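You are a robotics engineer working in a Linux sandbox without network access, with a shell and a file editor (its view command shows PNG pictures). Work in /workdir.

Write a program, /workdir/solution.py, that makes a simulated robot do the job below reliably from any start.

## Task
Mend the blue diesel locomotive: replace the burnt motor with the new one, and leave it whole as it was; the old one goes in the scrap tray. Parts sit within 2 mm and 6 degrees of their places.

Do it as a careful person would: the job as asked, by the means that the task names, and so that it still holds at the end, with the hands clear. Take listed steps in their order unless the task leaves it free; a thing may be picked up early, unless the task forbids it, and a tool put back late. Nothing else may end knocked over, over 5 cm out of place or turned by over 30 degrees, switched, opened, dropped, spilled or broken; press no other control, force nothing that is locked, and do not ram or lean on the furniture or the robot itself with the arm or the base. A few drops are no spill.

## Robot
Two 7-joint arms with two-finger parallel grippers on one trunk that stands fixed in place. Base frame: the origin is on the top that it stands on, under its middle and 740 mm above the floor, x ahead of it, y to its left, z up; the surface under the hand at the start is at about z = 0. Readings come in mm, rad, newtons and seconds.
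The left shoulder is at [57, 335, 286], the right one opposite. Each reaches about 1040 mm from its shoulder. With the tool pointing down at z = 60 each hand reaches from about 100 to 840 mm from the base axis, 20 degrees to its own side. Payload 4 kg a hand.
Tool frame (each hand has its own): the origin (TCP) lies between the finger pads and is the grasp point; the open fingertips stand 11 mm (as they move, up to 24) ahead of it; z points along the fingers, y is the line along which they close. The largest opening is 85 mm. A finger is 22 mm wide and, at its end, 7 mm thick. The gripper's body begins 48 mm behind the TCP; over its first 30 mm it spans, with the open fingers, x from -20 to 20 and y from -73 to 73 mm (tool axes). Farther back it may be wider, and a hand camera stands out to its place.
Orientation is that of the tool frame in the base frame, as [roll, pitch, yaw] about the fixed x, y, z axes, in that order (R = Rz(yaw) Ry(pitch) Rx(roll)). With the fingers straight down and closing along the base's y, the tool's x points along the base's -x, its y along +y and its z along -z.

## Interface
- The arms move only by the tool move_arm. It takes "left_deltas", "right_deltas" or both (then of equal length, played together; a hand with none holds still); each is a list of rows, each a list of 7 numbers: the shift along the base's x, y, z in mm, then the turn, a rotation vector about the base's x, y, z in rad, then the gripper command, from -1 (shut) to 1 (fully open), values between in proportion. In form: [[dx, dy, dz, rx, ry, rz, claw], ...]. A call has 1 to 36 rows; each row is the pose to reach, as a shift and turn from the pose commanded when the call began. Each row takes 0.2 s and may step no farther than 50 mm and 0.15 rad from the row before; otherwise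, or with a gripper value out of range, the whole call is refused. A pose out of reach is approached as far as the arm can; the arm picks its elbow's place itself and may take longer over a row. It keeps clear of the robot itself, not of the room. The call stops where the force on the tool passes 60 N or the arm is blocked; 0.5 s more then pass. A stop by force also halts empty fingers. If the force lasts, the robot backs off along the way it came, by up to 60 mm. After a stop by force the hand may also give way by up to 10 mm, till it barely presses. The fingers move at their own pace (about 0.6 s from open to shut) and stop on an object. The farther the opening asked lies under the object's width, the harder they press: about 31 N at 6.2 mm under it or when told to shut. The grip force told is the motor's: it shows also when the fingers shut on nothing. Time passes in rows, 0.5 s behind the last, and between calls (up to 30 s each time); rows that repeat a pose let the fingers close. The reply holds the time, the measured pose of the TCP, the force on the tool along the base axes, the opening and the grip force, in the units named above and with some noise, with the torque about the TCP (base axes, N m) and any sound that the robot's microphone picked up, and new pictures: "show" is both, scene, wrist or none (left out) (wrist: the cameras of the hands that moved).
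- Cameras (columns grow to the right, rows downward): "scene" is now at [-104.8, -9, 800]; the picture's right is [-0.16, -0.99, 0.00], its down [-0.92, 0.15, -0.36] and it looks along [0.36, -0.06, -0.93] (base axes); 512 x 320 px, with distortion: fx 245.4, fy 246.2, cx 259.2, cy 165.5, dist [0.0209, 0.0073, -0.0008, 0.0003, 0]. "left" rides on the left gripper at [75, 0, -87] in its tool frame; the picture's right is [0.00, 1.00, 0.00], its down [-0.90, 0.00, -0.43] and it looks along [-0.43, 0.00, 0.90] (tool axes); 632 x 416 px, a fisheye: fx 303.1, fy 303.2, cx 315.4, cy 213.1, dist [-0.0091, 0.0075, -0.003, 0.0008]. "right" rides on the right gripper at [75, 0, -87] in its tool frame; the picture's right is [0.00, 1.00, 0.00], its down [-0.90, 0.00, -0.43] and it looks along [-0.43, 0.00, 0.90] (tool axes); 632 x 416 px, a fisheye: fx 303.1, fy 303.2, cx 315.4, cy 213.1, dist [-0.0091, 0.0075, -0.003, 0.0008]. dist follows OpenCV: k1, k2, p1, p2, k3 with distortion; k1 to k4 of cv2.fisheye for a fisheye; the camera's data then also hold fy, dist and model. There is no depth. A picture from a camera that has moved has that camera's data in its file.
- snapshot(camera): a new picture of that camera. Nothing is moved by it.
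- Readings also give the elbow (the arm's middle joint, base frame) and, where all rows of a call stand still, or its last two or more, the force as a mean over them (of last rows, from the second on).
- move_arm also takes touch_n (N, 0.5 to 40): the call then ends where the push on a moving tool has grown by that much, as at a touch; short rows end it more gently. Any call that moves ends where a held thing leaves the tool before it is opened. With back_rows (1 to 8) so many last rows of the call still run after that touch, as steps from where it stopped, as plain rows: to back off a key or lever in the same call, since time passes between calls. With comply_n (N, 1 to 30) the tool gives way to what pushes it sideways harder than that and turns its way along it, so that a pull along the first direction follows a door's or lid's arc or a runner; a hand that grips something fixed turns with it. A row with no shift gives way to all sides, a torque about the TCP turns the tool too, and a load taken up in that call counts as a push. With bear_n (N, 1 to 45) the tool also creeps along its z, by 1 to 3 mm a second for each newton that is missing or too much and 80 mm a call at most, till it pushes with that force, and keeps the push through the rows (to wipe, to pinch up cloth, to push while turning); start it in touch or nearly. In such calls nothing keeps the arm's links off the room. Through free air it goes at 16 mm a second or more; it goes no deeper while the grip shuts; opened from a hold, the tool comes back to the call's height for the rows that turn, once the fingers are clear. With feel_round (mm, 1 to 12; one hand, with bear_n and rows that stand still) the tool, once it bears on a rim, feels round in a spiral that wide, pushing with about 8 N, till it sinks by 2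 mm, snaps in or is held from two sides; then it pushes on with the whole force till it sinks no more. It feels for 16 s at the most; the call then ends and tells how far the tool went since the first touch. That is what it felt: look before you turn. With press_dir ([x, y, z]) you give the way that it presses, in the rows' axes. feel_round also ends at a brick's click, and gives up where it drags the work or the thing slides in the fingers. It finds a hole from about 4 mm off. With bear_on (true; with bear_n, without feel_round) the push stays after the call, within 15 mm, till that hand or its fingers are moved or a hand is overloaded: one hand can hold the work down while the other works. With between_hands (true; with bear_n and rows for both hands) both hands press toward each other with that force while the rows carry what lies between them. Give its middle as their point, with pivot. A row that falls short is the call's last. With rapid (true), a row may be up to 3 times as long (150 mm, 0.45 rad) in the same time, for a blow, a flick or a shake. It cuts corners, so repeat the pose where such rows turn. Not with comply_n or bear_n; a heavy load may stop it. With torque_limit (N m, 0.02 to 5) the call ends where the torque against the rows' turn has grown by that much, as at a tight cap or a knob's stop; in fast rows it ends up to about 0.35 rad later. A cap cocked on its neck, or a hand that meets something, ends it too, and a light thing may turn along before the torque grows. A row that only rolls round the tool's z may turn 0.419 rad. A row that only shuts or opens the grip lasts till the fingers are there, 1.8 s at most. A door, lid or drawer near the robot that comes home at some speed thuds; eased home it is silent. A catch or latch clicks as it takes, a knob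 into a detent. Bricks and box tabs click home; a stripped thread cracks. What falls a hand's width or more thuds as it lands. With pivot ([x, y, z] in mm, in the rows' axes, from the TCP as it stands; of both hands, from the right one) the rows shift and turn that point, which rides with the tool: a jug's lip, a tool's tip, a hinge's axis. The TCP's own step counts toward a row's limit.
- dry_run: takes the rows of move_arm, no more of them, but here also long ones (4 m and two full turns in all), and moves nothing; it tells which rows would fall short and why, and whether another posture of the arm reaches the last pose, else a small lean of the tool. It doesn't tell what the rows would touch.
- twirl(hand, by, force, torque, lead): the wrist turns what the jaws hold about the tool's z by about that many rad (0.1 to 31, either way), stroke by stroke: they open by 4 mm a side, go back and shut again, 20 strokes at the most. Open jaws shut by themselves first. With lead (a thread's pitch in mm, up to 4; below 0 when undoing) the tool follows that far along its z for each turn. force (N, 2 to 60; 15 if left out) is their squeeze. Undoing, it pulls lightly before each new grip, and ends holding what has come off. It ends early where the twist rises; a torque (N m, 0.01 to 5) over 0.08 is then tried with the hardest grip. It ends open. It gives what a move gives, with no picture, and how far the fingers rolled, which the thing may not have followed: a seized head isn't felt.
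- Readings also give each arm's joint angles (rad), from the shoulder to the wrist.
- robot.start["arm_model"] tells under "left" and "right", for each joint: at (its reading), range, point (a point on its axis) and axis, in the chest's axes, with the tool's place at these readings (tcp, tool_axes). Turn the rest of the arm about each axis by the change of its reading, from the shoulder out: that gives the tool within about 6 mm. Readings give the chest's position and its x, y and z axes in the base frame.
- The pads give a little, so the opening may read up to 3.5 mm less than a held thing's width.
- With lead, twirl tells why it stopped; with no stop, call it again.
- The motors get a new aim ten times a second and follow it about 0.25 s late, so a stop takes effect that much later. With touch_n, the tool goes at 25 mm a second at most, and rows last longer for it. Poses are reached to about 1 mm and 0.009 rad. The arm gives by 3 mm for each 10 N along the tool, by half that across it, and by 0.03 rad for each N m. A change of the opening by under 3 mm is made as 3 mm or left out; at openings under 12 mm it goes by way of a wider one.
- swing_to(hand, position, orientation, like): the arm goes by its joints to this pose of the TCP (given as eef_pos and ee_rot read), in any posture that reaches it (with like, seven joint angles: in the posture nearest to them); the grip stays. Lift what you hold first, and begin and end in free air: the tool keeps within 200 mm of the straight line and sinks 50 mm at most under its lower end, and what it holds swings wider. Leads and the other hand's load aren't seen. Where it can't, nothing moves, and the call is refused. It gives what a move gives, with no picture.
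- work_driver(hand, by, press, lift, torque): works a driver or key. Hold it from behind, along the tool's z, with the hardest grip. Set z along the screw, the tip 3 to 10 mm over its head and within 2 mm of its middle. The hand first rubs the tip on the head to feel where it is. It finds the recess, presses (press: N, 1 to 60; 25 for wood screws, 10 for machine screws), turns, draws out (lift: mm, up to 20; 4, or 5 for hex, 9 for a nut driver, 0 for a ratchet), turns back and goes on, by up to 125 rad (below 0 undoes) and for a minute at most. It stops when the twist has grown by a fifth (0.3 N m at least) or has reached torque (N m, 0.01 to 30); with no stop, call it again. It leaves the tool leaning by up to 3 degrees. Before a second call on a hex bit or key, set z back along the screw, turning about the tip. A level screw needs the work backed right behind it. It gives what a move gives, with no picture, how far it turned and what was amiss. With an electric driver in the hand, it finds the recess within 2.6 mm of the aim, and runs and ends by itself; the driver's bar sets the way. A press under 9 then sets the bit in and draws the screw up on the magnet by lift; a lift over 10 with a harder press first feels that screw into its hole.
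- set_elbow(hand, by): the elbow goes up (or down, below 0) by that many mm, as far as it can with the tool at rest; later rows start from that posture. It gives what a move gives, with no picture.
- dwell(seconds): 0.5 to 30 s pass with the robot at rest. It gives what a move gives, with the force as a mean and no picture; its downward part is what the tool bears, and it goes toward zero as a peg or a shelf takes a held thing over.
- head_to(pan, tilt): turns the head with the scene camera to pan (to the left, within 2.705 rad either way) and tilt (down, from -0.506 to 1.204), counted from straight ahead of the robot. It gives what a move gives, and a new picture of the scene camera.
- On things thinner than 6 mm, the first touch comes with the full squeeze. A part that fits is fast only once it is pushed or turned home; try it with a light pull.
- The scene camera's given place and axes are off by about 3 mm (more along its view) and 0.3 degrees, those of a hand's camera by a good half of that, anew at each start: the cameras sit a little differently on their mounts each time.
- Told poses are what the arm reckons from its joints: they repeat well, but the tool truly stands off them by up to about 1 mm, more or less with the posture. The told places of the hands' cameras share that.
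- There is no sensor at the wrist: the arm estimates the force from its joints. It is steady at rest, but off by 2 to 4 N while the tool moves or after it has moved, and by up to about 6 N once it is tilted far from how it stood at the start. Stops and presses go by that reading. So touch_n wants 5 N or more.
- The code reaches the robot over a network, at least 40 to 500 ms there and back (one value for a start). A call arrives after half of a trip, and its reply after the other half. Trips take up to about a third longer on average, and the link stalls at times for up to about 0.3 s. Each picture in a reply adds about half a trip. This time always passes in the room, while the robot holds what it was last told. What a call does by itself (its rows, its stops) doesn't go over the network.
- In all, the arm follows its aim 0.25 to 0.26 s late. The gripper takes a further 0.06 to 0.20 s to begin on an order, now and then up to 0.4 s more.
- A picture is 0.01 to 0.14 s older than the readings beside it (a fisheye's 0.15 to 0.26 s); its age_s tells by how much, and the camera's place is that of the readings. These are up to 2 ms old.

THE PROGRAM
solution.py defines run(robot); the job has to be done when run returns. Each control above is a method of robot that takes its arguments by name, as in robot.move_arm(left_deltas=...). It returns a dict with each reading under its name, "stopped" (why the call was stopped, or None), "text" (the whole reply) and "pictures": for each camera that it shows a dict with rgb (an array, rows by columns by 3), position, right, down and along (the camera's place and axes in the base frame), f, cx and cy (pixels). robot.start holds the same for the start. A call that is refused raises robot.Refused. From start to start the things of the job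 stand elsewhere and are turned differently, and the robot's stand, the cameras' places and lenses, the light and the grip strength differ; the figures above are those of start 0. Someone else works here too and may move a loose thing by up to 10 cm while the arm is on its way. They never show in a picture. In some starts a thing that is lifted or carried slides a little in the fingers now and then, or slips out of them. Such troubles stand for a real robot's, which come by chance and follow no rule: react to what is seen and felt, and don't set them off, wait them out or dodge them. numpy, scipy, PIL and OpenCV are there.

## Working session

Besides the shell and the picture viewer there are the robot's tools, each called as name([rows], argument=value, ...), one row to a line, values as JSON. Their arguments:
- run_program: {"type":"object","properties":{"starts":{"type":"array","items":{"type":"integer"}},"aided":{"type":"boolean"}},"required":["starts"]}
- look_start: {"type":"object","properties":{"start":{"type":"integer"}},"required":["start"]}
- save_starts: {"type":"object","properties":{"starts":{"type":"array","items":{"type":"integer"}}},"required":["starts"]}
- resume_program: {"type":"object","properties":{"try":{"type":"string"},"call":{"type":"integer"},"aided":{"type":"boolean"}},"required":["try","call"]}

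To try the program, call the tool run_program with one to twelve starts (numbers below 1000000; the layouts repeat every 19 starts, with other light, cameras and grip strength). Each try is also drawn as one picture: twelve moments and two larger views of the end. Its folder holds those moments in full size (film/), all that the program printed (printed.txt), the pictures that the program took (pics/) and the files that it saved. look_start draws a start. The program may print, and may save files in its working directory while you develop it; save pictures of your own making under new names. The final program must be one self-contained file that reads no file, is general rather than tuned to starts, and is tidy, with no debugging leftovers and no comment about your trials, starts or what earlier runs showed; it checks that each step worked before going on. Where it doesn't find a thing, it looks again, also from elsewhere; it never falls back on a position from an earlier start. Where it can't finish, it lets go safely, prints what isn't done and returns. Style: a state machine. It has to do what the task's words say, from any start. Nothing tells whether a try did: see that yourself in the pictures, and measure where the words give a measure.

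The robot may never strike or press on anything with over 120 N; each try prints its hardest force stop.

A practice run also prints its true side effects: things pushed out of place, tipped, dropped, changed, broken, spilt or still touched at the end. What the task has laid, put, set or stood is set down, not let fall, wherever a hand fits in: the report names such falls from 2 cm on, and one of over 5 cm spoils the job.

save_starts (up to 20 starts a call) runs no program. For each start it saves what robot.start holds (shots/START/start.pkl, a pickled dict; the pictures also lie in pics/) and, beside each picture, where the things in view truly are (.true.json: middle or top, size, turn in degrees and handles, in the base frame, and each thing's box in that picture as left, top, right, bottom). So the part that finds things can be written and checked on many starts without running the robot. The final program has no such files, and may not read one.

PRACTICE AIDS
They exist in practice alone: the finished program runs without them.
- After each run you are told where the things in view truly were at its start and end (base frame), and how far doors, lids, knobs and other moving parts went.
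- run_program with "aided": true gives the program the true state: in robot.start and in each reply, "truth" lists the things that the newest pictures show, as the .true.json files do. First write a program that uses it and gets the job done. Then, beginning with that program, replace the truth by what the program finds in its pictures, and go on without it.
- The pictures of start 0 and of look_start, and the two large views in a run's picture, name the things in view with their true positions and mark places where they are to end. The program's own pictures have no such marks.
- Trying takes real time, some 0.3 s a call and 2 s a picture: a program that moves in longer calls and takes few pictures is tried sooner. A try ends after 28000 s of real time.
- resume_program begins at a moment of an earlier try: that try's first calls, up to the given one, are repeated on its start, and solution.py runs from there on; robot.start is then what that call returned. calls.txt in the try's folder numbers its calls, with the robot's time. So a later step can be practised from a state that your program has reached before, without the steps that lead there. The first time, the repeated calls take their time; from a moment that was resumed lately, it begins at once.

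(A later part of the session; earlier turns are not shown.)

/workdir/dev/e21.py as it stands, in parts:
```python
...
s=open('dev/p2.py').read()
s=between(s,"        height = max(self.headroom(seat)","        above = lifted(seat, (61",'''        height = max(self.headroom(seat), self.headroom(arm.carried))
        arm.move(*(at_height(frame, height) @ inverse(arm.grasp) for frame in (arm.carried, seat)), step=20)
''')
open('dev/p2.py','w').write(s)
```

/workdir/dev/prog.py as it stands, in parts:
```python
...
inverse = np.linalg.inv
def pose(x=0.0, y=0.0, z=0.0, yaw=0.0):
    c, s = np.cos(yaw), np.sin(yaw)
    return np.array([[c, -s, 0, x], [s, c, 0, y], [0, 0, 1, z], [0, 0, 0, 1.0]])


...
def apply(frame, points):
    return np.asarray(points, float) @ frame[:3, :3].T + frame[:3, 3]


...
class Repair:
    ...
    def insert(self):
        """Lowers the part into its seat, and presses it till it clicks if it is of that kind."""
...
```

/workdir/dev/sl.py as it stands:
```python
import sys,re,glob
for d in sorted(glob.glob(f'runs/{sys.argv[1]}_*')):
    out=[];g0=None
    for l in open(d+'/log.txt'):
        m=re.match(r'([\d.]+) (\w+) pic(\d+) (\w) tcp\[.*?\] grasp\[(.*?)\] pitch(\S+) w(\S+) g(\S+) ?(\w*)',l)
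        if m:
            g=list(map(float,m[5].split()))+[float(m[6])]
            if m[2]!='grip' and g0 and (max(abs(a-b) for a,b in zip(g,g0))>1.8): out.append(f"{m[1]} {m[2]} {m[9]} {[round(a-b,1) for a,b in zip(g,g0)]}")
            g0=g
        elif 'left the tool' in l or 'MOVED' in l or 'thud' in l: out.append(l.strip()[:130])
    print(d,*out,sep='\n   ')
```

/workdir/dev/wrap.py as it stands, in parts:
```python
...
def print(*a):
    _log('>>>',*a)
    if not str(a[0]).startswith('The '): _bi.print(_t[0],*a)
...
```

```bash
cd /workdir; python3 - <<'EOF'
import pickle,glob,numpy as np,sys,json
sys.path.insert(0,'dev'); from prog import *
np.set_printoptions(precision=0,suppress=True,linewidth=200)
L=pickle.load(open('dev/layouts.pkl','rb'))
for d in sorted(glob.glob('shots/*/start.pkl'),key=lambda p:(int(p.split('/')[1])%19,int(p.split('/')[1]))):
    k=int(d.split('/')[1]); s=pickle.load(open(d,'rb')); l=L[k%19][3]; F=pose(l[0],l[1],0,np.radians(l[2]))
    print(k,k%19,np.array(s['left_eef_pos']),np.array(s['right_eef_pos']),'leaflet',np.array(l),'in leaflet',apply(inverse(F),s['left_eef_pos']),apply(inverse(F),s['right_eef_pos']),np.round(s['left_ee_rot'],2).tolist()[2],np.round(s['right_ee_rot'],2).tolist()[2])
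print([t for t in json.load(open('shots/70/pics/000_scene.true.json')) if 'leaflet' in str(t)] if isinstance(json.load(open('shots/70/pics/000_scene.true.json')),list) else json.load(open('shots/70/pics/000_scene.true.json')))
EOF
```

```text
0 0 [479. 257. 270.] [ 495. -225.  243.] leaflet [572. -53. -82.] in leaflet [-320.  -49.  270.] [ 160. -100.  243.] -3.14 3.14
1 1 [430. 164. 332.] [ 415. -197.  338.] leaflet [548.  27. -91.] in leaflet [-135. -121.  332.] [ 226. -129.  338.] -3.14 -3.14
2 2 [444. 119. 313.] [ 446. -310.  252.] leaflet [ 542. -120.  -86.] in leaflet [-245.  -81.  313.] [ 183. -109.  252.] -3.14 3.14
3 3 [450.  93. 292.] [ 489. -402.  341.] leaflet [ 519.  -33. -104.] in leaflet [-106.  -97.  292.] [365.  60. 341.] -3.14 -3.14
4 4 [436. 146. 252.] [ 433. -155.  271.] leaflet [507.  14. -97.] in leaflet [-122.  -86.  252.] [177. -52. 271.] -3.14 -3.14
5 5 [432. 158. 258.] [ 436. -148.  268.] leaflet [452.  14. -96.] in leaflet [-141.  -35.  258.] [163.   1. 268.] -3.14 3.14
43 5 [478. 260. 244.] [ 434. -152.  300.] leaflet [452.  14. -96.] in leaflet [-247.    0.  244.] [167.  -1. 300.] -3.14 3.14
62 5 [432. 158. 332.] [ 498. -221.  308.] leaflet [452.  14. -96.] in leaflet [-141.  -35.  332.] [229.  70. 308.] 3.14 3.14
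81 5 [490. 235. 258.] [ 421. -185.  317.] leaflet [452.  14. -96.] in leaflet [-223.   15.  258.] [201. -10. 317.] -3.14 -3.14
100 5 [432. 157. 286.] [ 585. -247.  241.] leaflet [452.  14. -96.] in leaflet [-140.  -34.  286.] [246. 159. 241.] -3.14 -3.14
6 6 [416. 194. 287.] [ 490. -234.  275.] leaflet [567.  47. -76.] in leaflet [-180. -110.  287.] [ 255. -143.  275.] -3.14 3.14
7 7 [438. 141. 321.] [ 480. -255.  262.] leaflet [ 520.   14. -100.] in leaflet [-111. -103.  321.] [272.   8. 262.] -3.14 3.14
8 8 [542.  31. 324.] [ 556. -363.  254.] leaflet [ 465.  -39. -102.] in leaflet [-85.  61. 324.] [298. 156. 254.] 3.14 -3.14
27 8 [538.  70. 319.] [ 431. -331.  268.] leaflet [ 465.  -39. -102.] in leaflet [-122.   49.  319.] [293.  28. 268.] -3.14 -3.14
46 8 [452.  85. 340.] [ 436. -387.  243.] leaflet [ 465.  -39. -102.] in leaflet [-118.  -39.  340.] [346.  44. 243.] -3.14 -3.14
65 8 [454.  72. 246.] [ 511. -368.  296.] leaflet [ 465.  -39. -102.] in leaflet [-107.  -34.  246.] [312. 113. 296.] 3.14 -3.14
84 8 [452.  80. 333.] [ 433. -329.  288.] leaflet [ 465.  -39. -102.] in leaflet [-113.  -37.  333.] [290.  29. 288.] 3.14 3.14
103 8 [368.  78. 323.] [ 536. -460.  283.] leaflet [ 465.  -39. -102.] in leaflet [ -95. -119.  323.] [397. 157. 283.] -3.14 -3.14
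9 9 [471. 270. 276.] [ 498. -217.  272.] leaflet [569.  14. -93.] in leaflet [-251. -111.  276.] [235. -59. 272.] 3.14 -3.14
10 10 [446. 310. 256.] [372. -59. 345.] leaflet [456.  23. -92.] in leaflet [-287.  -20.  256.] [ 85. -81. 345.] 3.14 -3.14
29 10 [396. 235. 347.] [369. -74. 320.] leaflet [456.  23. -92.] in leaflet [-210.  -68.  347.] [100. -84. 320.] -3.14 -3.14
48 10 [513. 426. 255.] [455. -66. 256.] leaflet [456.  23. -92.] in leaflet [-405.   43.  255.] [ 89.   2. 256.] 3.14 3.14
67 10 [454. 299. 274.] [452. -82. 313.] leaflet [456.  23. -92.] in leaflet [-276.  -12.  274.] [105.  -0. 313.] -3.14 -3.14
86 10 [518. 419. 288.] [452. -86. 302.] leaflet [456.  23. -92.] in leaflet [-398.   49.  288.] [109.  -0. 302.] -3.14 3.14
11 11 [432. 158. 324.] [ 432. -159.  286.] leaflet [509.   8. -81.] in leaflet [-160.  -52.  324.] [ 153. -102.  286.] -3.14 3.14
12 12 [434. 507. 252.] [376. -15. 336.] leaflet [411.  83. -86.] in leaflet [-422.   53.  252.] [ 96. -42. 336.] 3.14 3.14
31 12 [516. 430. 270.] [376. -16. 292.] leaflet [411.  83. -86.] in leaflet [-339.  129.  270.] [ 97. -42. 292.] 3.14 -3.14
50 12 [468. 514. 253.] [376.  -7. 276.] leaflet [411.  83. -86.] in leaflet [-426.   87.  253.] [ 87. -41. 276.] 3.14 3.14
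69 12 [424. 341. 262.] [376.  22. 265.] leaflet [411.  83. -86.] in leaflet [-256.   31.  262.] [ 58. -39. 265.] 3.14 3.14
88 12 [430. 456. 321.] [376.  -4. 304.] leaflet [411.  83. -86.] in leaflet [-371.   45.  321.] [ 84. -41. 304.] 3.14 -3.14
107 12 [502. 497. 269.] [375.   3. 251.] leaflet [411.  83. -86.] in leaflet [-407.  120.  269.] [ 78. -41. 251.] -3.14 -3.14
13 13 [393. 239. 333.] [ 444. -115.  335.] leaflet [420.  60. -91.] in leaflet [-179.  -30.  333.] [175.  28. 335.] -3.14 -3.14
32 13 [465. 282. 343.] [ 444. -118.  306.] leaflet [420.  60. -91.] in leaflet [-222.   41.  343.] [177.  28. 306.] -3.14 3.14
51 13 [538. 380. 271.] [452. -82. 280.] leaflet [420.  60. -91.] in leaflet [-322.  113.  271.] [141.  34. 280.] -3.14 3.14
70 13 [530. 280. 243.] [ 441. -130.  317.] leaflet [420.  60. -91.] in leaflet [-221.  106.  243.] [189.  25. 317.] -3.14 3.14
89 13 [495. 352. 302.] [ 447. -112.  261.] leaflet [420.  60. -91.] in leaflet [-294.   70.  302.] [171.  30. 261.] 3.14 3.14
108 13 [520. 314. 252.] [ 443. -124.  314.] leaflet [420.  60. -91.] in leaflet [-256.   95.  252.] [183.  26. 314.] 3.14 -3.14
14 14 [474. 266. 302.] [ 432. -158.  261.] leaflet [ 552.  117. -108.] in leaflet [-118. -120.  302.] [298. -29. 261.] 3.14 3.14
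15 15 [538. 254. 242.] [ 428. -170.  284.] leaflet [532. 130. -86.] in leaflet [-123.   15.  242.] [ 292. -125.  284.] -3.14 3.14
16 16 [466. 448. 333.] [376.   1. 313.] leaflet [523. 109. -89.] in leaflet [-340.  -51.  333.] [ 106. -149.  313.] -3.14 -3.14
17 17 [436. 148. 271.] [ 425. -176.  322.] leaflet [560.  74. -94.] in leaflet [ -66. -129.  271.] [ 259. -117.  322.] -3.14 -3.14
18 18 [456. 435. 318.] [454. -72. 250.] leaflet [502.  28. -94.] in leaflet [-403.  -74.  318.] [103. -41. 250.] 3.14 3.14
{'time_s': 0.0, 'things': [{'name': 'service stand', 'centre': [186.0, 31.0, 12.0], 'size': [270.0, 70.0, 25.0], 'yaw': -48.0, 'tilt': 0, 'foot_top_z': [0.0, 25.0], 'box': [242, 150, 317, 196]}, {'name': 'new motor', 'centre': [215.0, -253.0, 12.0], 'size': [71.0, 20.0, 16.0], 'yaw': -67.0, 'tilt': 0, 'foot_top_z': [4.0, 20.0], 'box': [350, 183, 370, 190]}, {'name': 'diesel chassis', 'centre': [186.0, 31.0, 33.0], 'size': [216.0, 35.0, 39.0], 'yaw': -48.0, 'tilt': 0, 'foot_top_z': [13.0, 52.0], 'box': [249, 161, 310, 187]}, {'name': 'locomotive body', 'centre': [186.0, 31.0, 47.0], 'size': [214.0, 35.0, 36.0], 'yaw': -48.0, 'tilt': 0, 'foot_top_z': [29.0, 65.0], 'box': [250, 151, 311, 187]}, {'name': 'diesel scrap', 'top': [237.0, 280.0, 4.0], 'size': [124.0, 94.0], 'yaw': -100.0}, {'name': 'locomotive leaflet', 'centre': [420.0, 60.0, 133.0], 'size': [420.0, 193.0, 265.0], 'yaw': -91.0, 'tilt': 0, 'foot_top_z': [0.0, 265.0], 'box': [230, 37, 374, 153]}, {'name': 'scrap tray', 'centre': [237.0, 280.0, 8.0], 'size': [130.0, 100.0, 16.0], 'yaw': -100.0, 'tilt': 0, 'foot_top_z': [0.0, 16.0], 'box': [199, 124, 240, 159]}, {'name': 'spares tray', 'centre': [215.0, -253.0, 8.0], 'size': [130.0, 100.0, 16.0], 'yaw': -67.0, 'tilt': 0, 'foot_top_z': [0.0, 16.0], 'box': [338, 171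, 383, 203]}]}
```

```bash
cd /workdir; python3 - <<'EOF'
import cv2,numpy as np
ims=[cv2.resize(cv2.imread(f'shots/{k}/pics/000_scene.png'),(384,240),interpolation=cv2.INTER_AREA) for k in range(19)]
for k,i in enumerate(ims): cv2.putText(i,str(k),(4,18),0,0.6,(0,255,255),2)
ims.append(ims[0]*0)
cv2.imwrite('m.png',np.vstack([np.hstack(ims[r*4:r*4+4]) for r in range(5)]))
EOF
ls runs | head -40; grep -l -i "shel" dev/*.py
```

```text
002_start7
003_start7
004_start7
005_start7
006_start7
007_start8
008_start8
009_start0
009_start8
010_start1
010_start10
010_start11
010_start12
010_start13
010_start14
010_start2
010_start3
010_start4
010_start5
010_start6
010_start9
011_start12
012_start1
012_start2
013_start1
014_start15
014_start16
014_start17
014_start18
014_start19
014_start22
014_start23
014_start24
014_start25
014_start29
014_start31
014_start32
015_start1
016_start2
017_start2
dev/p2.py
dev/p2_019.py
dev/p2_old.py
dev/prog.py
```

View /workdir/m.png

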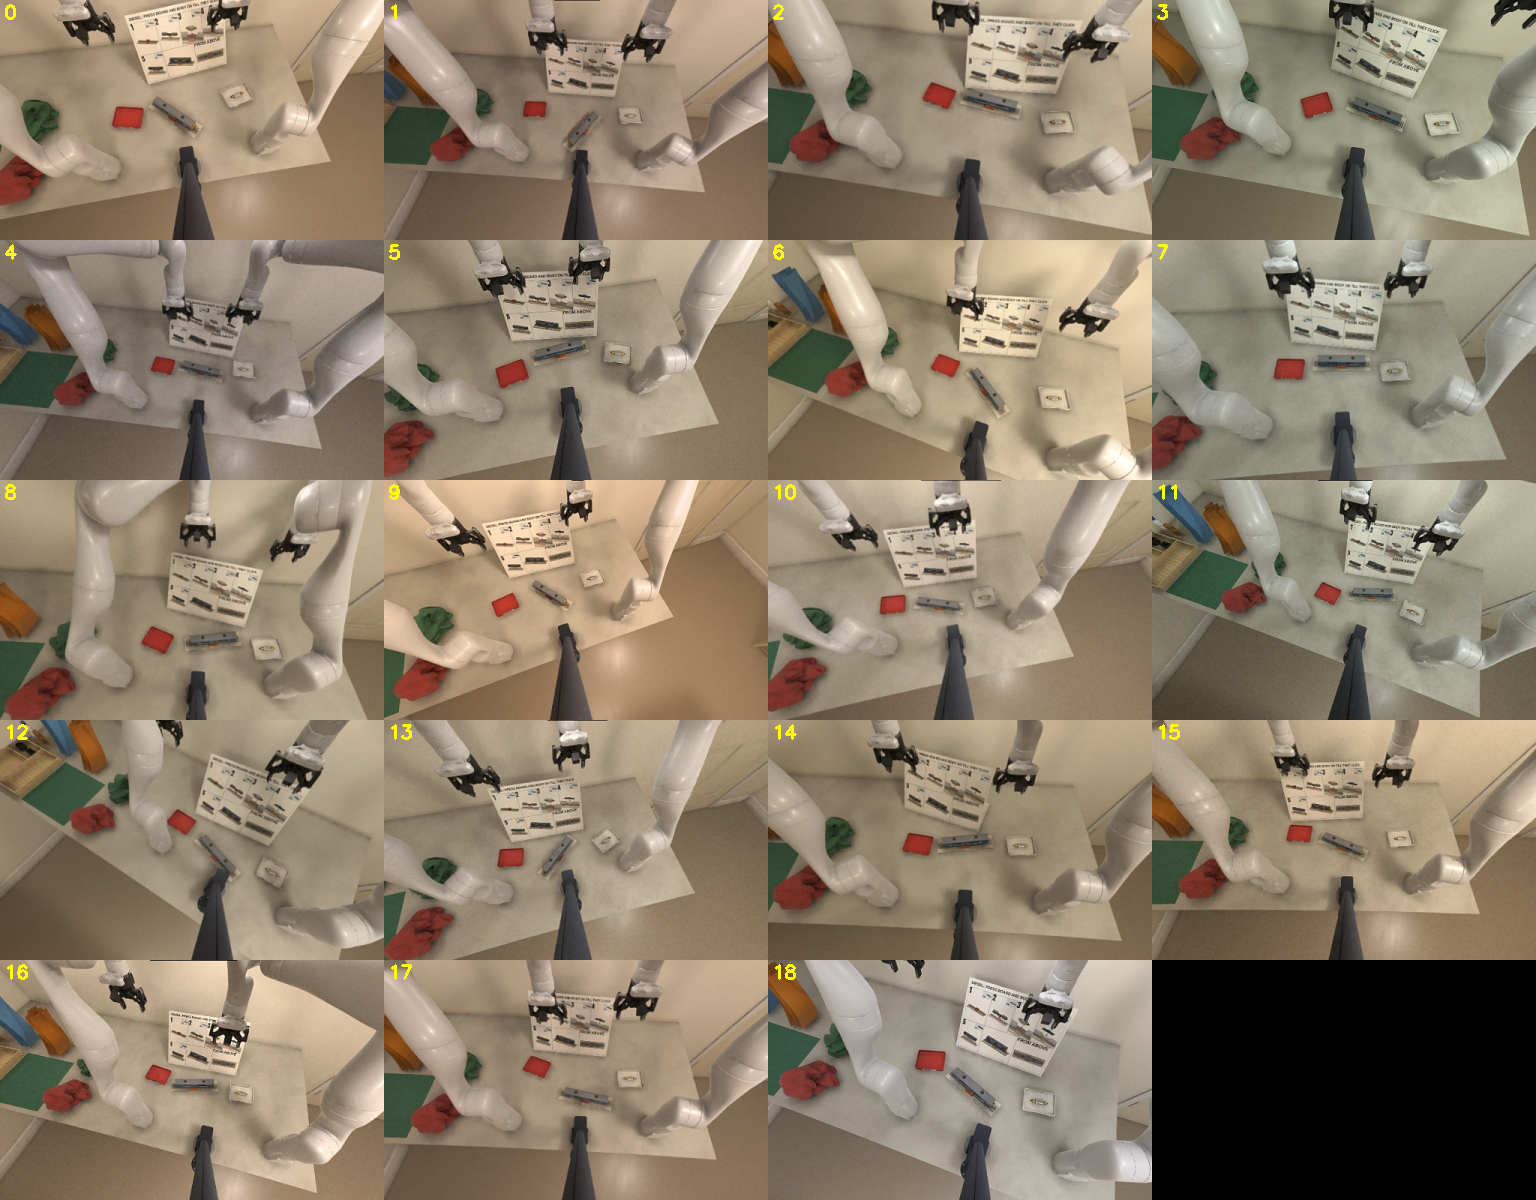

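```bash
cd /workdir; grep -n -A16 "def stow" dev/p2_old.py; grep -n -A14 "def stow" runs/010_start1/solution.py; grep -il "blocked\|force" runs/01[0-4]*/printed.txt runs/01[0-4]*/log.txt 2>/dev/null; grep -h -i "blocked\|passed\|stopped" runs/01[0-4]*/printed.txt runs/01[0-4]*/log.txt 2>/dev/null | cut -c1-200 | sort | uniq -c | sort -rn | head -20
```

```text
158:    def stow(self):
159-        """Takes the hand out to its own side. Shelves may hang ahead, so it comes back level before it rises."""
160-        self.opening = OPEN
161-        here = self.tool
162-        clear = self.within_reach(at_height(here, max(here[2, 3], 200)))
163-        back = pose(min(0, 300 - clear[0, 3])) @ clear
164-        aside = back.copy()
165-        aside[:3, 3] = 280, self.side * max(320, self.side * here[1, 3]), 280
166-        self.move(clear, back, aside)
167-        turned = Rotation.from_matrix((pose(yaw=-self.side * 0.6) @ DOWN)[:3, :3]).as_euler("xyz")
168-        try:
169-            self.reply = self.robot.swing_to(hand=self.name, position=[230, self.side * 620, 250],
170-                                             orientation=turned.tolist(), like=STOWED_JOINTS)
171-        except self.robot.Refused:
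172-            self.move(self.gate(), pose(230, self.side * 620, 250, -self.side * 0.6) @ DOWN)
173-
174-    def deploy(self):
runs/010_start1/log.txt
runs/010_start10/log.txt
runs/010_start11/log.txt
runs/010_start12/log.txt
runs/010_start13/log.txt
runs/010_start14/log.txt
runs/010_start2/log.txt
runs/010_start3/log.txt
runs/010_start4/log.txt
runs/010_start5/log.txt
runs/010_start6/log.txt
runs/010_start9/log.txt
      1 touch new motor 139.7 dz 1.1000000000000014 [0.9, 0.4, 2.1] stopped in row 11 (left hand): the force on the tool changed
      1 touch new motor 139.1 dz 1.0 [2.3, 0.7, 1.8] stopped in row 11 (right hand): the force on the tool change
      1 touch new motor 127.9 dz 0.3999999999999986 [0.0, 0.4, 2.2] stopped in row 11 (left hand): the force on the tool changed
      1 touch new motor 126.5 dz -0.29999999999999716 [-0.1, -0.3, 1.9] stopped in row 11 (left hand): the force on the tool changed
      1 touch new motor 110.3 dz -0.3999999999999986 [-2.0, 2.4, 0.9] stopped in row 11 (left hand): the force on the tool changed
      1 touch new motor 107.6 dz -0.20000000000000284 [-1.8, -1.4, 1.5] stopped in row 11 (right hand): the force on the tool change
      1 touch new motor 104.8 dz 1.6000000000000014 [1.7, -0.4, 2.5] stopped in row 11 (right hand): the force on the tool change
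      1 touch new motor 104.4 dz -0.5 [-1.1, -0.1, 1.4] stopped in row 12 (right hand): the force on the tool change
      1 touch new motor 103.8 dz 0.20000000000000284 [1.9, 1.6, 1.6] stopped in row 11 (right hand): the force on the tool change
      1 touch locomotive body 53.2 dz -0.10000000000000142 [1.3, 2.2, 0.5] stopped in row 8 (right hand): the force on the tool changed
      1 touch locomotive body 46.9 dz 0.0 [1.2, -0.9, 2.1] stopped in row 8 (right hand): the force on the tool changed
      1 touch locomotive body 44.6 dz 4.200000000000003 [-1.4, 0.0, 0.2] stopped in row 6 (right hand): the force on the tool changed
      1 touch locomotive body 41.9 dz 0.6000000000000014 [-0.7, -1.2, -0.8] stopped in row 7 (right hand): the force on the tool changed
      1 touch locomotive body 39.9 dz -0.10000000000000142 [-1.9, -0.2, 1.8] stopped in row 8 (right hand): the force on the tool changed
      1 touch locomotive body 39.6 dz 8.100000000000001 [1.5, 0.6, -1.1] stopped in row 5 (right hand): the force on the tool changed
      1 touch locomotive body 39.2 dz 0.5 [1.3, -2.2, 3.0] stopped in row 7 (right hand): the force on the tool changed
      1 touch locomotive body 39.0 dz 0.3999999999999986 [1.9, 0.0, 1.4] stopped in row 8 (right hand): the force on the tool changed
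      1 touch locomotive body 38.6 dz -0.5 [-0.1, 0.9, 1.7] stopped in row 7 (right hand): the force on the tool changed
      1 touch locomotive body 36.8 dz -0.6999999999999993 [-0.3, -0.2, 1.0] stopped in row 8 (right hand): the force on the tool changed
      1 touch locomotive body 36.5 dz -0.5 [0.7, 0.1, 0.2] stopped in row 8 (right hand): the force on the tool changed
```

```bash
cd /workdir; for d in runs/00* runs/01[0-4]*; do echo "$d $(wc -l < $d/calls.txt) $(tail -n 2 $d/printed.txt | tr '\n' ' ' | cut -c1-170)"; done; grep -n -i -A14 "def park\|def stow\|def tuck" runs/010_start1/solution.py | head -40
```

```text
runs/002_start7 20  right t 27.6 p [ 271.9 -249.1   56.1] cmd [ 270. -250.   52.] rpy [-3.14 -0.01  2.88] F [0.2, -2.8, -1.9] T [0.31, -0.08, -0.04] w 85.2 g 0.0 stop None {} {'stopped': No
runs/003_start7 36  left t 41.7 p [320.4  -8.1  69.8] cmd [321.  -9.  70.] rpy [3.14 0.   3.07] F [-2.0, -0.2, -1.6] T [-0.18, -0.25, 0.04] w 85.2 g 0.0 stop None {}  left t 43.1 p [360.  -
runs/004_start7 84  left t 100.6 p [330.3  -9.7  69.3] cmd [330.98  -9.7   70.  ] rerr [-0.08  0.18  0.13] F [-0.23, -1.42, -0.4] w 85.2 g 0.0 stop None {}  left t 102.2 p [381.  -13.2  70.
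runs/005_start7 140  left t 170.0 p [321.3  -9.2  60.8] cmd [321.  -9.  52.] rerr [0.01 0.11 0.11] F [1.06, 1.47, -1.45] w 59.6 g 0.2 stop None {}  left t 171.4 p [321.   -8.8 150.3] cmd [32
runs/006_start7 137  left t 165.8 p [321.1  -8.9  60. ] cmd [321.  -9.  60.] rerr [-0.   -0.02 -0.02] F [-0.89, 0.06, -0.49] w 59.6 g 0.1 stop None {}  left t 167.2 p [320.5  -8.4 150.2] cmd
runs/007_start8 33 [0.902, 1.037, 2.567, 1.984, -0.557, 2.051, -3.06] [299.0, -55.1, 496.9]  right t 47.0 p [ 272.9 -238.5  170.5] cmd [215.  60. 110.] rerr [ 0.16 -0.3  -2.83] F [-0.6, -0.
runs/008_start8 4 stops so far: 1 stopped in row 3 (right hand): the arm was blocked (hand on something outside); the commanded pose is now the measured one 
runs/009_start0 103    press -0.20000000000000284 [-3.8, -5.2, 27.0] placed {'name': 'locomotive body', 'centre': [251.0, 31.0, 47.0], 'size': [214.0, 35.0, 36.0], 'yaw': -134.0, 'tilt': 0, 
runs/009_start8 122 !! MOVED grip 202.9 [239.0, -62.0, 60.0] -80.0 -> {'name': 'locomotive body', 'centre': [239.0, -62.0, 48.0], 'size': [214.0, 35.0, 36.0], 'yaw': -81.0, 'tilt': 0, 'foot_
runs/010_start1 105 
runs/010_start10 111 
runs/010_start11 103 
runs/010_start12 69 
runs/010_start13 20       ~^^^ KeyError: 'circuit board' 
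runs/010_start14 103 
runs/010_start2 67 
runs/010_start3 104 
runs/010_start4 109 
runs/010_start5 111 
runs/010_start6 119 
runs/010_start9 107 
runs/011_start12 76 
runs/012_start1 105 left: 0 t 184.6 
runs/012_start2 99 172.5 Not done: burnt motor in the scrap tray; new motor in its place; circuit board in its place; body in its place. left: 4 t 172.5 
runs/013_start1 107 table w 38 22.2 [0.0, 1.8, 0.3] table w 78 12.9 [-1.5, 0.5, 1.0] 
runs/014_start15 124 155.8 Setback: the new motor stands 2.8 mm above its seat. left: 0 t 233.1 
runs/014_start16 115 131.2 Setback: the scrap tray was not where it had been. left: 0 t 257.4 
runs/014_start17 102 left: 0 t 220.3 
runs/014_start18 155 209.2 Setback: the scrap tray was not where it had been. left: 0 t 354.5 
runs/014_start19 119 96.0 Setback: the scrap tray was not where it had been. left: 0 t 216.6 
runs/014_start22 108 85.7 Setback: the fingers closed to 23.9 mm, which is not the width of the burnt motor. left: 0 t 217.2 
runs/014_start23 122 101.8 Setback: the scrap tray was not where it had been. left: 0 t 224.0 
runs/014_start24 139 117.7 Setback: the scrap tray was not where it had been. left: 0 t 243.4 
runs/014_start25 117 98.5 Setback: the scrap tray was not where it had been. left: 0 t 218.5 
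runs/014_start29 127 108.6 Setback: the scrap tray was not where it had been. left: 0 t 265.9 
runs/014_start31 69 147.9 Not done: circuit board aside; burnt motor in the scrap tray; new motor in its place; circuit board in its place; body in its place. left: 5 t 147.9 
runs/014_start32 121 111.1 Setback: the scrap tray was not where it had been. left: 0 t 275.4 
```

```bash
cd /workdir; cat runs/008_start8/printed.txt | cut -c1-400; tail -n 25 runs/008_start8/solution.py; ls runs/008_start8 runs/008_start8/pics
```

```text
 right t 8.6 p [ 544.7 -357.2  297.3] cmd [ 544.7 -357.2  297.3] rerr [0. 0. 0.] F [0.5, -0.6, -0.8] w 85.3 g 0.0 stop stopped in row 3 (right hand): the arm was blocked (hand on something outside); the comman {}
t: 8.6
left_eef_pos: [542.4, 31.4, 324.4]
left_ee_rot: [-3.141, 0.0, 3.141]
left_force: [-0.2, 0.1, -0.2]
left_wrist_torque: [-0.05, -0.06, -0.06]
left_width: 85.3
left_grip_force: 0.0
left_joint angles: [0.438, 0.663, -0.271, 0.88, 0.166, 1.616, 2.496]
left_elbow: [296.1, 225.9, 619.0]
right_eef_pos: [544.7, -357.2, 297.3]
right_ee_rot: [3.14, -0.009, -3.141]
right_force: [0.5, -0.6, -0.8]
right_wrist_torque: [0.28, 0.01, 0.0]
right_width: 85.3
right_grip_force: 0.0
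right_joint angles: [0.478, 0.541, 0.927, 1.346, -0.426, 1.468, -2.719]
right_elbow: [259.9, -235.1, 644.1]
right joints allow a turn about the tool's z of: [0.873, -6.283]
the right wrist leant on something, up to 32 N
chest position: [-0.0, 0.1, 285.8]
chest axes: [[1.0, 0.0, 0.0], [0.0, 1.0, 0.0], [0.0, 0.0, 1.0]]
head pan, tilt: [1.098, 0.4]
hardest press of base, trunk or arm so far: 32 N
stops so far: 1
stopped in row 3 (right hand): the arm was blocked (hand on something outside); the commanded pose is now the measured one
import sys,os
sys.path.insert(0,'/workdir/dev')
from base import *
def run(robot):
    b=Bot(robot)
    for i,(p,t) in enumerate([(0,0.2),(-1.1,0.4),(1.1,0.4)]):
        r=robot.head_to(pan=p,tilt=t); pickle.dump(r['pictures']['scene'],open(f's{i}.pkl','wb'))
    h='right'
    b.go(h,b.p[h]*[1,1,0]+[0,0,360]); print(b.last['text'])
runs/008_start8:
calls.txt
film
film.png
pics
printed.txt
s0.pkl
s1.pkl
s2.pkl
solution.py

runs/008_start8/pics:
000_left.json
000_left.png
000_right.json
000_right.png
000_scene.json
000_scene.png
001_scene.json
001_scene.png
002_scene.json
002_scene.png
003_scene.json
003_scene.png
```

View /workdir/runs/008_start8/film.png

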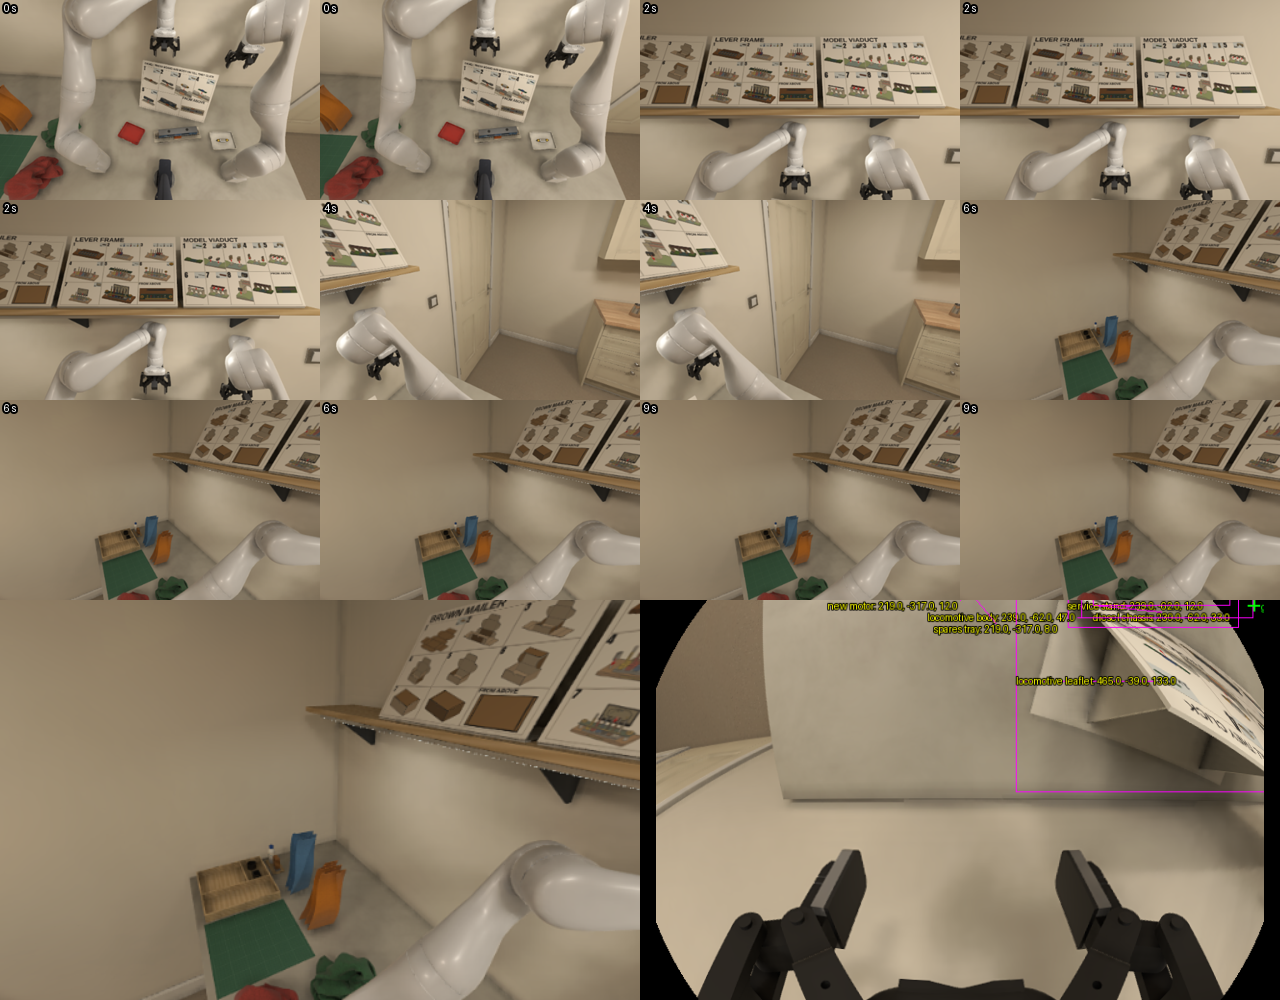

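```bash
cd /workdir; grep -H MOVED runs/01[4-9]*/log.txt runs/02[12]*/log.txt | grep -v "runs/020" | grep -i "scrap\|leaflet\|stand\|spares\|chassis" | cut -c1-170 | head -30; echo; grep -H "out of reach\|leant\|blocked" runs/01[89]*/log.txt runs/02[12]*/log.txt | grep -v start70 | cut -c1-230 | head -20
python3 - <<'EOF'
import pickle,cv2,numpy as np
p=pickle.load(open('runs/008_start8/s0.pkl','rb')); print({k:v for k,v in p.items() if k!='rgb'})
a=cv2.resize(p['rgb'][...,::-1],None,fx=2,fy=2,interpolation=cv2.INTER_CUBIC)
p=pickle.load(open('runs/008_start8/s2.pkl','rb')); print({k:v for k,v in p.items() if k!='rgb'})
b=cv2.resize(p['rgb'][...,::-1],None,fx=2,fy=2,interpolation=cv2.INTER_CUBIC)
cv2.imwrite('m.png',np.vstack([a,b]))
EOF
```

```text
runs/014_start15/log.txt:   MOVED 141.5 [ 314. -290.    8.] -84.0 -> spares tray [ 309. -290.    8.] -84.0 0
runs/019_start35/log.txt:   MOVED 286.2 [302. 118.  12.] -76.0 -> service stand [308. 119.  22.] -76.0 18
runs/019_start35/log.txt:   MOVED 286.2 [302. 118.  33.] -76.0 -> diesel chassis [314. 121.  42.] -76.0 18
runs/019_start35/log.txt:   MOVED 287.4 [308. 119.  22.] -76.0 -> service stand [313. 120.  28.] -76.0 29
runs/019_start35/log.txt:   MOVED 287.4 [314. 121.  42.] -76.0 -> diesel chassis [322. 123.  45.] -76.0 29
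runs/019_start35/log.txt:   MOVED 288.5 [313. 120.  28.] -76.0 -> service stand [310. 120.  25.] -76.0 22
runs/019_start35/log.txt:   MOVED 288.5 [322. 123.  45.] -76.0 -> diesel chassis [317. 122.  44.] -76.0 22
runs/019_start35/log.txt:   MOVED 291.8 [318. 122.  44.] -76.0 -> diesel chassis [314. 121.  42.] -76.0 18
runs/019_start35/log.txt:   MOVED 295.3 [308. 119.  22.] -76.0 -> service stand [306. 119.  18.] -76.0 9
runs/019_start35/log.txt:   MOVED 295.3 [314. 121.  41.] -76.0 -> diesel chassis [309. 120.  38.] -76.0 9
runs/019_start35/log.txt:   MOVED 297.8 [305. 119.  17.] -76.0 -> service stand [314. 120.  12.] -76.0 0
runs/019_start35/log.txt:   MOVED 297.8 [307. 119.  37.] -76.0 -> diesel chassis [314. 120.  33.] -76.0 0
runs/022_start70/log.txt:   MOVED 11.7 [237. 280.   4.] -100.0 -> diesel scrap [167. 297.   4.] -130.0 None
runs/022_start70/log.txt:   MOVED 11.7 [237. 280.   8.] -100.0 -> scrap tray [167. 297.   8.] -130.0 0
runs/022_start70/log.txt:   MOVED 11.7 [420.  60. 133.] -91.0 -> locomotive leaflet [330.  78. 133.] -54.0 0
runs/022_start70/log.txt:   MOVED 87.4 [330.  78. 133.] -54.0 -> locomotive leaflet [356.  75. 133.] -58.0 0

runs/021_start51/log.txt:    222.8 move_arm ['right hand out of reach, approached as far as the arm can: row 9 (row 9: joint 4 at its end (1 is at the shoulder); short by 20.0 mm and 0.052 rad)']
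runs/021_start51/log.txt:    225.8 move_arm ['right hand out of reach, approached as far as the arm can: row 2 (row 2: joint 4 at its end (1 is at the shoulder); short by 10.0 mm and 0.035 rad)']
runs/021_start51/log.txt:    228.9 move_arm ['right hand out of reach, approached as far as the arm can: row 2 (row 2: joint 4 at its end (1 is at the shoulder); short by 10.0 mm and 0.035 rad)']
{'position': array([-6.680e+01, -1.000e-01,  8.815e+02]), 'right': array([-3.e-04, -1.e+00,  0.e+00]), 'down': array([-1.979e-01,  1.000e-04, -9.802e-01]), 'along': array([ 9.802e-01, -3.000e-04, -1.979e-01]), 'f': 235.1, 'cx': 259.2, 'cy': 165.5, 'fy': 235.8, 'dist': array([ 0.0209,  0.0073, -0.0008,  0.0003,  0.    ]), 'model': 'radial', 'age_s': 0.043}
{'position': array([-117.7,   82.4,  862.7]), 'right': array([ 0.8901, -0.4557,  0.    ]), 'down': array([-0.1777, -0.3471, -0.9209]), 'along': array([ 0.4196,  0.8197, -0.3899]), 'f': 235.1, 'cx': 259.2, 'cy': 165.5, 'fy': 235.8, 'dist': array([ 0.0209,  0.0073, -0.0008,  0.0003,  0.    ]), 'model': 'radial', 'age_s': 0.03}
```

View /workdir/m.png

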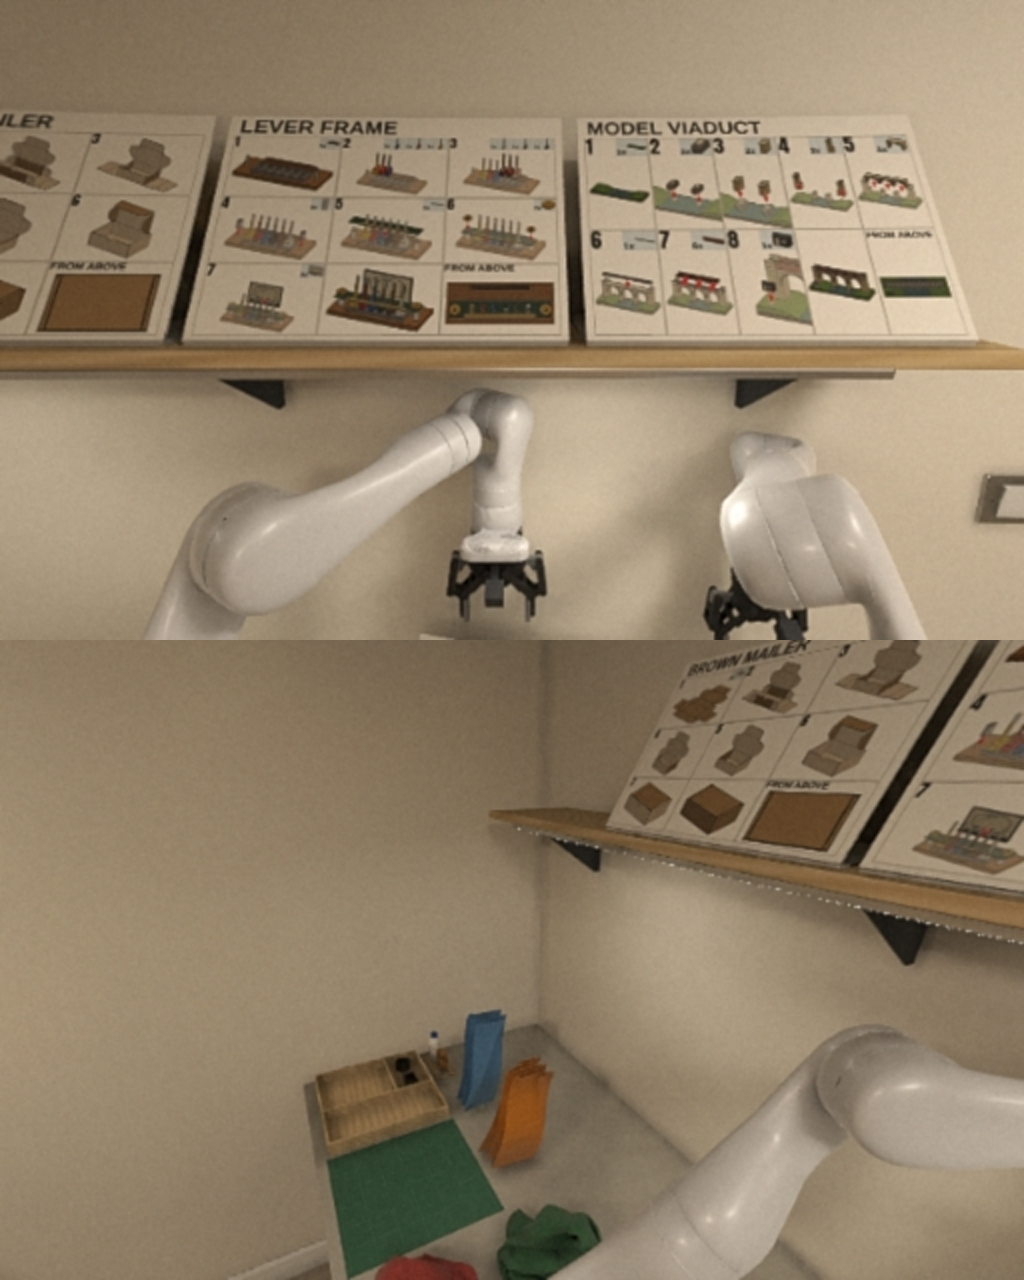

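```bash
cd /workdir; python3 dev/sl.py 022 | grep -v "^runs.*start70" | cut -c1-160 | head -50; awk '$1+0>=115 && $1+0<260 || /weak|>>>|MOVED/' runs/022_start64/log.txt | cut -c1-210 | head -70; echo; grep -B6 -A8 "Setback" runs/022_start68/log.txt | cut -c1-210
```

```text
runs/022_start62
   90.9 lift burnt [-1.1, -0.3, 2.1, -0.2]
runs/022_start63
runs/022_start64
   133.1 move_arm ['stopped in row 14 (left hand): the held thing left the tool; the commanded pose is now the measured one']
runs/022_start65
   204.6 carry_to_seat body [-0.7, -0.2, 3.7, 0.0]
runs/022_start66
   MOVED 124.0 [335. -71.  18.] -142.0 -> locomotive body [282. -69.  18.] -142.0 0
runs/022_start67
runs/022_start68
   MOVED 179.9 [173. -65.  18.] -92.0 -> locomotive body [162.   1.  18.] -92.0 0
   194.5 lift body [-0.2, 0.2, 4.9, 0.2]
runs/022_start69
   MOVED 11.7 [237. 280.   4.] -100.0 -> diesel scrap [167. 297.   4.] -130.0 None
   MOVED 11.7 [237. 280.   8.] -100.0 -> scrap tray [167. 297.   8.] -130.0 0
   MOVED 11.7 [420.  60. 133.] -91.0 -> locomotive leaflet [330.  78. 133.] -54.0 0
   MOVED 87.4 [330.  78. 133.] -54.0 -> locomotive leaflet [356.  75. 133.] -58.0 0
   MOVED 144.9 [132. 223.  24.] -108.0 -> burnt motor [130. 219.  16.] -95.0 28
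runs/022_start71
runs/022_start72
   157.0 carry_to_seat body [-0.1, -0.2, 11.5, -0.1]
runs/022_start73
   163.0 insert circuit [-0.2, -0.1, 2.0, 1.0]
   191.3 insert body [0.2, -0.1, 4.7, 0.2]
>>> The body is aside.
>>> The circuit board is aside.
      weak fit BURNT_LOOK 0.77 pic14 [321.1  -8.8  26.5]
>>> The burnt motor is in the scrap tray.
120.4 find pic19 l tcp[ 267.2 -244.   130.4] new motor:err[ 3.5  1.5 -0.9 -0.1] 
126.2 grip pic20 l tcp[ 271.4 -252.9   32.5] grasp[-0.1  0.  28.5] pitch-0.2 w20.0 g17.5 new motor:err[ 2.8  0.3  0.  -0.1] 
129.5 lift pic21 l tcp[ 270.9 -252.8   57.2] grasp[ 0.4 -0.2 28.5] pitch-0.2 w20.0 g17.2 new motor:err[ 3.1  1.  -0.3 -0.5] 
    133.1 move_arm ['stopped in row 14 (left hand): the held thing left the tool; the commanded pose is now the measured one']
133.1 carry_to_seat pic22 l tcp[253.3 -33.   62.5]  chassis:err[-0.9 -0.2  0.   0.7] 
>>> Setback: the new motor slipped out of the fingers.
134.7 recover pic22 l tcp[253.4 -33.  105.7]  
      weak fit NEW_LOOK 0.39 pic23 [272.  -41.7  33.1]
      weak fit NEW_LOOK 0.41 pic23 [274.5 -37.1  27. ]
      weak fit NEW_LOOK 0.24 pic23 [268.5 -42.9  27.9]
      weak fit NEW_LOOK 0.26 pic23 [269.8 -44.4  47.9]
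      weak fit NEW_LOOK 0.27 pic23 [271.3 -41.3  44.3]
      weak fit NEW_LOOK 0.22 pic23 [266.9 -47.4  46. ]
      weak fit NEW_LOOK 0.41 pic24 [274.5 -35.2   3.7]
      weak fit NEW_LOOK 0.45 pic24 [278.1 -34.2   5.4]
      weak fit NEW_LOOK 0.33 pic24 [271.5 -37.4  -0.3]
      weak fit NEW_LOOK 0.57 pic24 [273.6 -40.   20.1]
      weak fit NEW_LOOK 0.49 pic24 [275.8 -37.4  19.5]
      weak fit NEW_LOOK 0.25 pic24 [269.4 -40.5  14.8]
      weak fit NEW_LOOK 0.36 pic24 [271.8 -45.7  31.4]
      weak fit NEW_LOOK 0.36 pic24 [273.5 -41.6  30.6]
      weak fit NEW_LOOK 0.23 pic24 [267.3 -47.2  27.2]
      weak fit NEW_LOOK 0.4 pic24 [271.5 -53.7  46.9]
      weak fit NEW_LOOK 0.34 pic24 [271.3 -49.9  49.6]
      weak fit NEW_LOOK 0.2 pic24 [265.7 -53.8  43.4]
      weak fit NEW_LOOK 0.37 pic25 [264.4 -37.1  32. ]
      weak fit NEW_LOOK 0.43 pic25 [269.2 -34.8  24.2]
      weak fit NEW_LOOK 0.28 pic25 [261.  -39.   26.9]
      weak fit NEW_LOOK 0.26 pic25 [257.6 -33.9  45.9]
      weak fit NEW_LOOK 0.26 pic25 [262.2 -31.5  43.5]
      weak fit NEW_LOOK 0.4 pic25 [257.2 -41.4  48.5]
      weak fit NEW_LOOK 0.39 pic26 [274.1 -34.7   1.9]
      weak fit NEW_LOOK 0.45 pic26 [277.4 -33.7   9.5]
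      weak fit NEW_LOOK 0.33 pic26 [271.  -36.   -0.5]
      weak fit NEW_LOOK 0.51 pic26 [273.  -40.3  20.4]
      weak fit NEW_LOOK 0.52 pic26 [275.3 -39.3  20.5]
      weak fit NEW_LOOK 0.29 pic26 [269.5 -42.   13.9]
      weak fit NEW_LOOK 0.44 pic26 [271.1 -46.1  31.4]
      weak fit NEW_LOOK 0.37 pic26 [273.8 -43.1  34.4]
      weak fit NEW_LOOK 0.23 pic26 [267.4 -48.   27.2]
      weak fit NEW_LOOK 0.33 pic26 [269.2 -52.   46.6]
      weak fit NEW_LOOK 0.34 pic26 [270.4 -46.7  45.6]
      weak fit NEW_LOOK 0.23 pic26 [268.1 -55.5  43. ]
147.9 find pic26 l tcp[249.2 -64.9 129.8] new motor:err[-23.8  20.8  20.4 -60.9] 
>>> Setback: the new motor is not where it was a moment ago.
149.9 recover pic26 l tcp[249.1 -64.9 129.7]  
      weak fit NEW_LOOK 0.47 pic27 [264.  -37.8  30.2]
      weak fit NEW_LOOK 0.4 pic27 [267.9 -36.1  28. ]
      weak fit NEW_LOOK 0.29 pic27 [260.3 -39.4  27.4]
      weak fit NEW_LOOK 0.32 pic27 [258.5 -34.4  45.7]
      weak fit NEW_LOOK 0.23 pic27 [260.4 -32.   45.3]
      weak fit NEW_LOOK 0.34 pic27 [256.3 -41.6  47.9]
      weak fit NEW_LOOK 0.36 pic28 [274.4 -35.    3.7]
      weak fit NEW_LOOK 0.38 pic28 [276.9 -34.    9.9]
      weak fit NEW_LOOK 0.38 pic28 [270.2 -34.9   0.6]
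      weak fit NEW_LOOK 0.54 pic28 [273.1 -40.6  20.1]
      weak fit NEW_LOOK 0.47 pic28 [275.3 -38.1  20.1]
      weak fit NEW_LOOK 0.33 pic28 [269.6 -42.   13.9]
      weak fit NEW_LOOK 0.44 pic28 [271.  -46.7  32.8]
      weak fit NEW_LOOK 0.42 pic28 [273.6 -41.5  30.7]
      weak fit NEW_LOOK 0.21 pic28 [267.3 -47.7  27.1]
      weak fit NEW_LOOK 0.34 pic28 [269.4 -52.8  47.9]
      weak fit NEW_LOOK 0.34 pic28 [271.2 -46.6  40.5]
      weak fit NEW_LOOK 0.3 pic28 [267.1 -55.5  42.8]
      weak fit NEW_LOOK 0.79 pic29 [247.9 -61.9   7.1]
      weak fit NEW_LOOK 0.47 pic29 [263.6 -36.7  31.2]

>>> The circuit board is in its place.
175.2 check pic30 l tcp[290.5  -1.4 105.5] {'name': 'circuit board', 'centre': [290.0, 0.0, 52.0], 'size': [102.0, 24.0, 10.0], 'yaw': -72.0, 'tilt': 0, 'foot_top_z': [47.0, 57.0]} 
178.0 find pic31 l tcp[173.4 -62.7 129.2] body:err[ 0.3  0.4 -0.9  0. ] 
   MOVED 179.9 [173. -65.  18.] -92.0 -> locomotive body [162.   1.  18.] -92.0 0
      weak fit BODY_LOOK 0.21 pic32 [177.  -67.9  -2.6]
179.9 grip pic32 l tcp[173.2 -65.4  70.2]  
>>> Setback: the body doesn't show clearly from close by.
181.3 recover pic32 l tcp[173.7 -65.7 105.4]  
184.9 find pic34 l tcp[168.6   0.2 130.1] body:err[ 0.7  0.2 -1.   0. ] 
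191.0 grip pic35 l tcp[161.8   0.6  31.2] grasp[ 0.2  0.  31.2] pitch-0.1 w34.8 g28.7 body:err[ 0.6 -0.2 -0.   0. ] 
194.5 lift pic36 l tcp[162.2   0.6  68.2] grasp[-0.   0.2 36.1] pitch0.1 w34.8 g29.2 body:err[ 0.3  0.   1.1 -0. ] 
197.1 carry_to_seat pic37 l tcp[237.4   6.  112.5] grasp[-0.4  0.  36.1] pitch0.1 w34.8 g28.6 body:err[-0.1  0.4  0.4 -0.2] chassis:err[ 0.1  0.9 -0.6 -0.1] 
       199.2 off [-0.5  0.4 48.6  0.1] F [-0.4, 0.2, 2.2] 
       202.1 off [ 0.  -0.1 31.9 -0. ] F [2.0, 1.0, -0.2] 
       205.3 off [-0.1 -0.4  2.3 -0. ] F [2.1, -0.7, 2.5] touch
```

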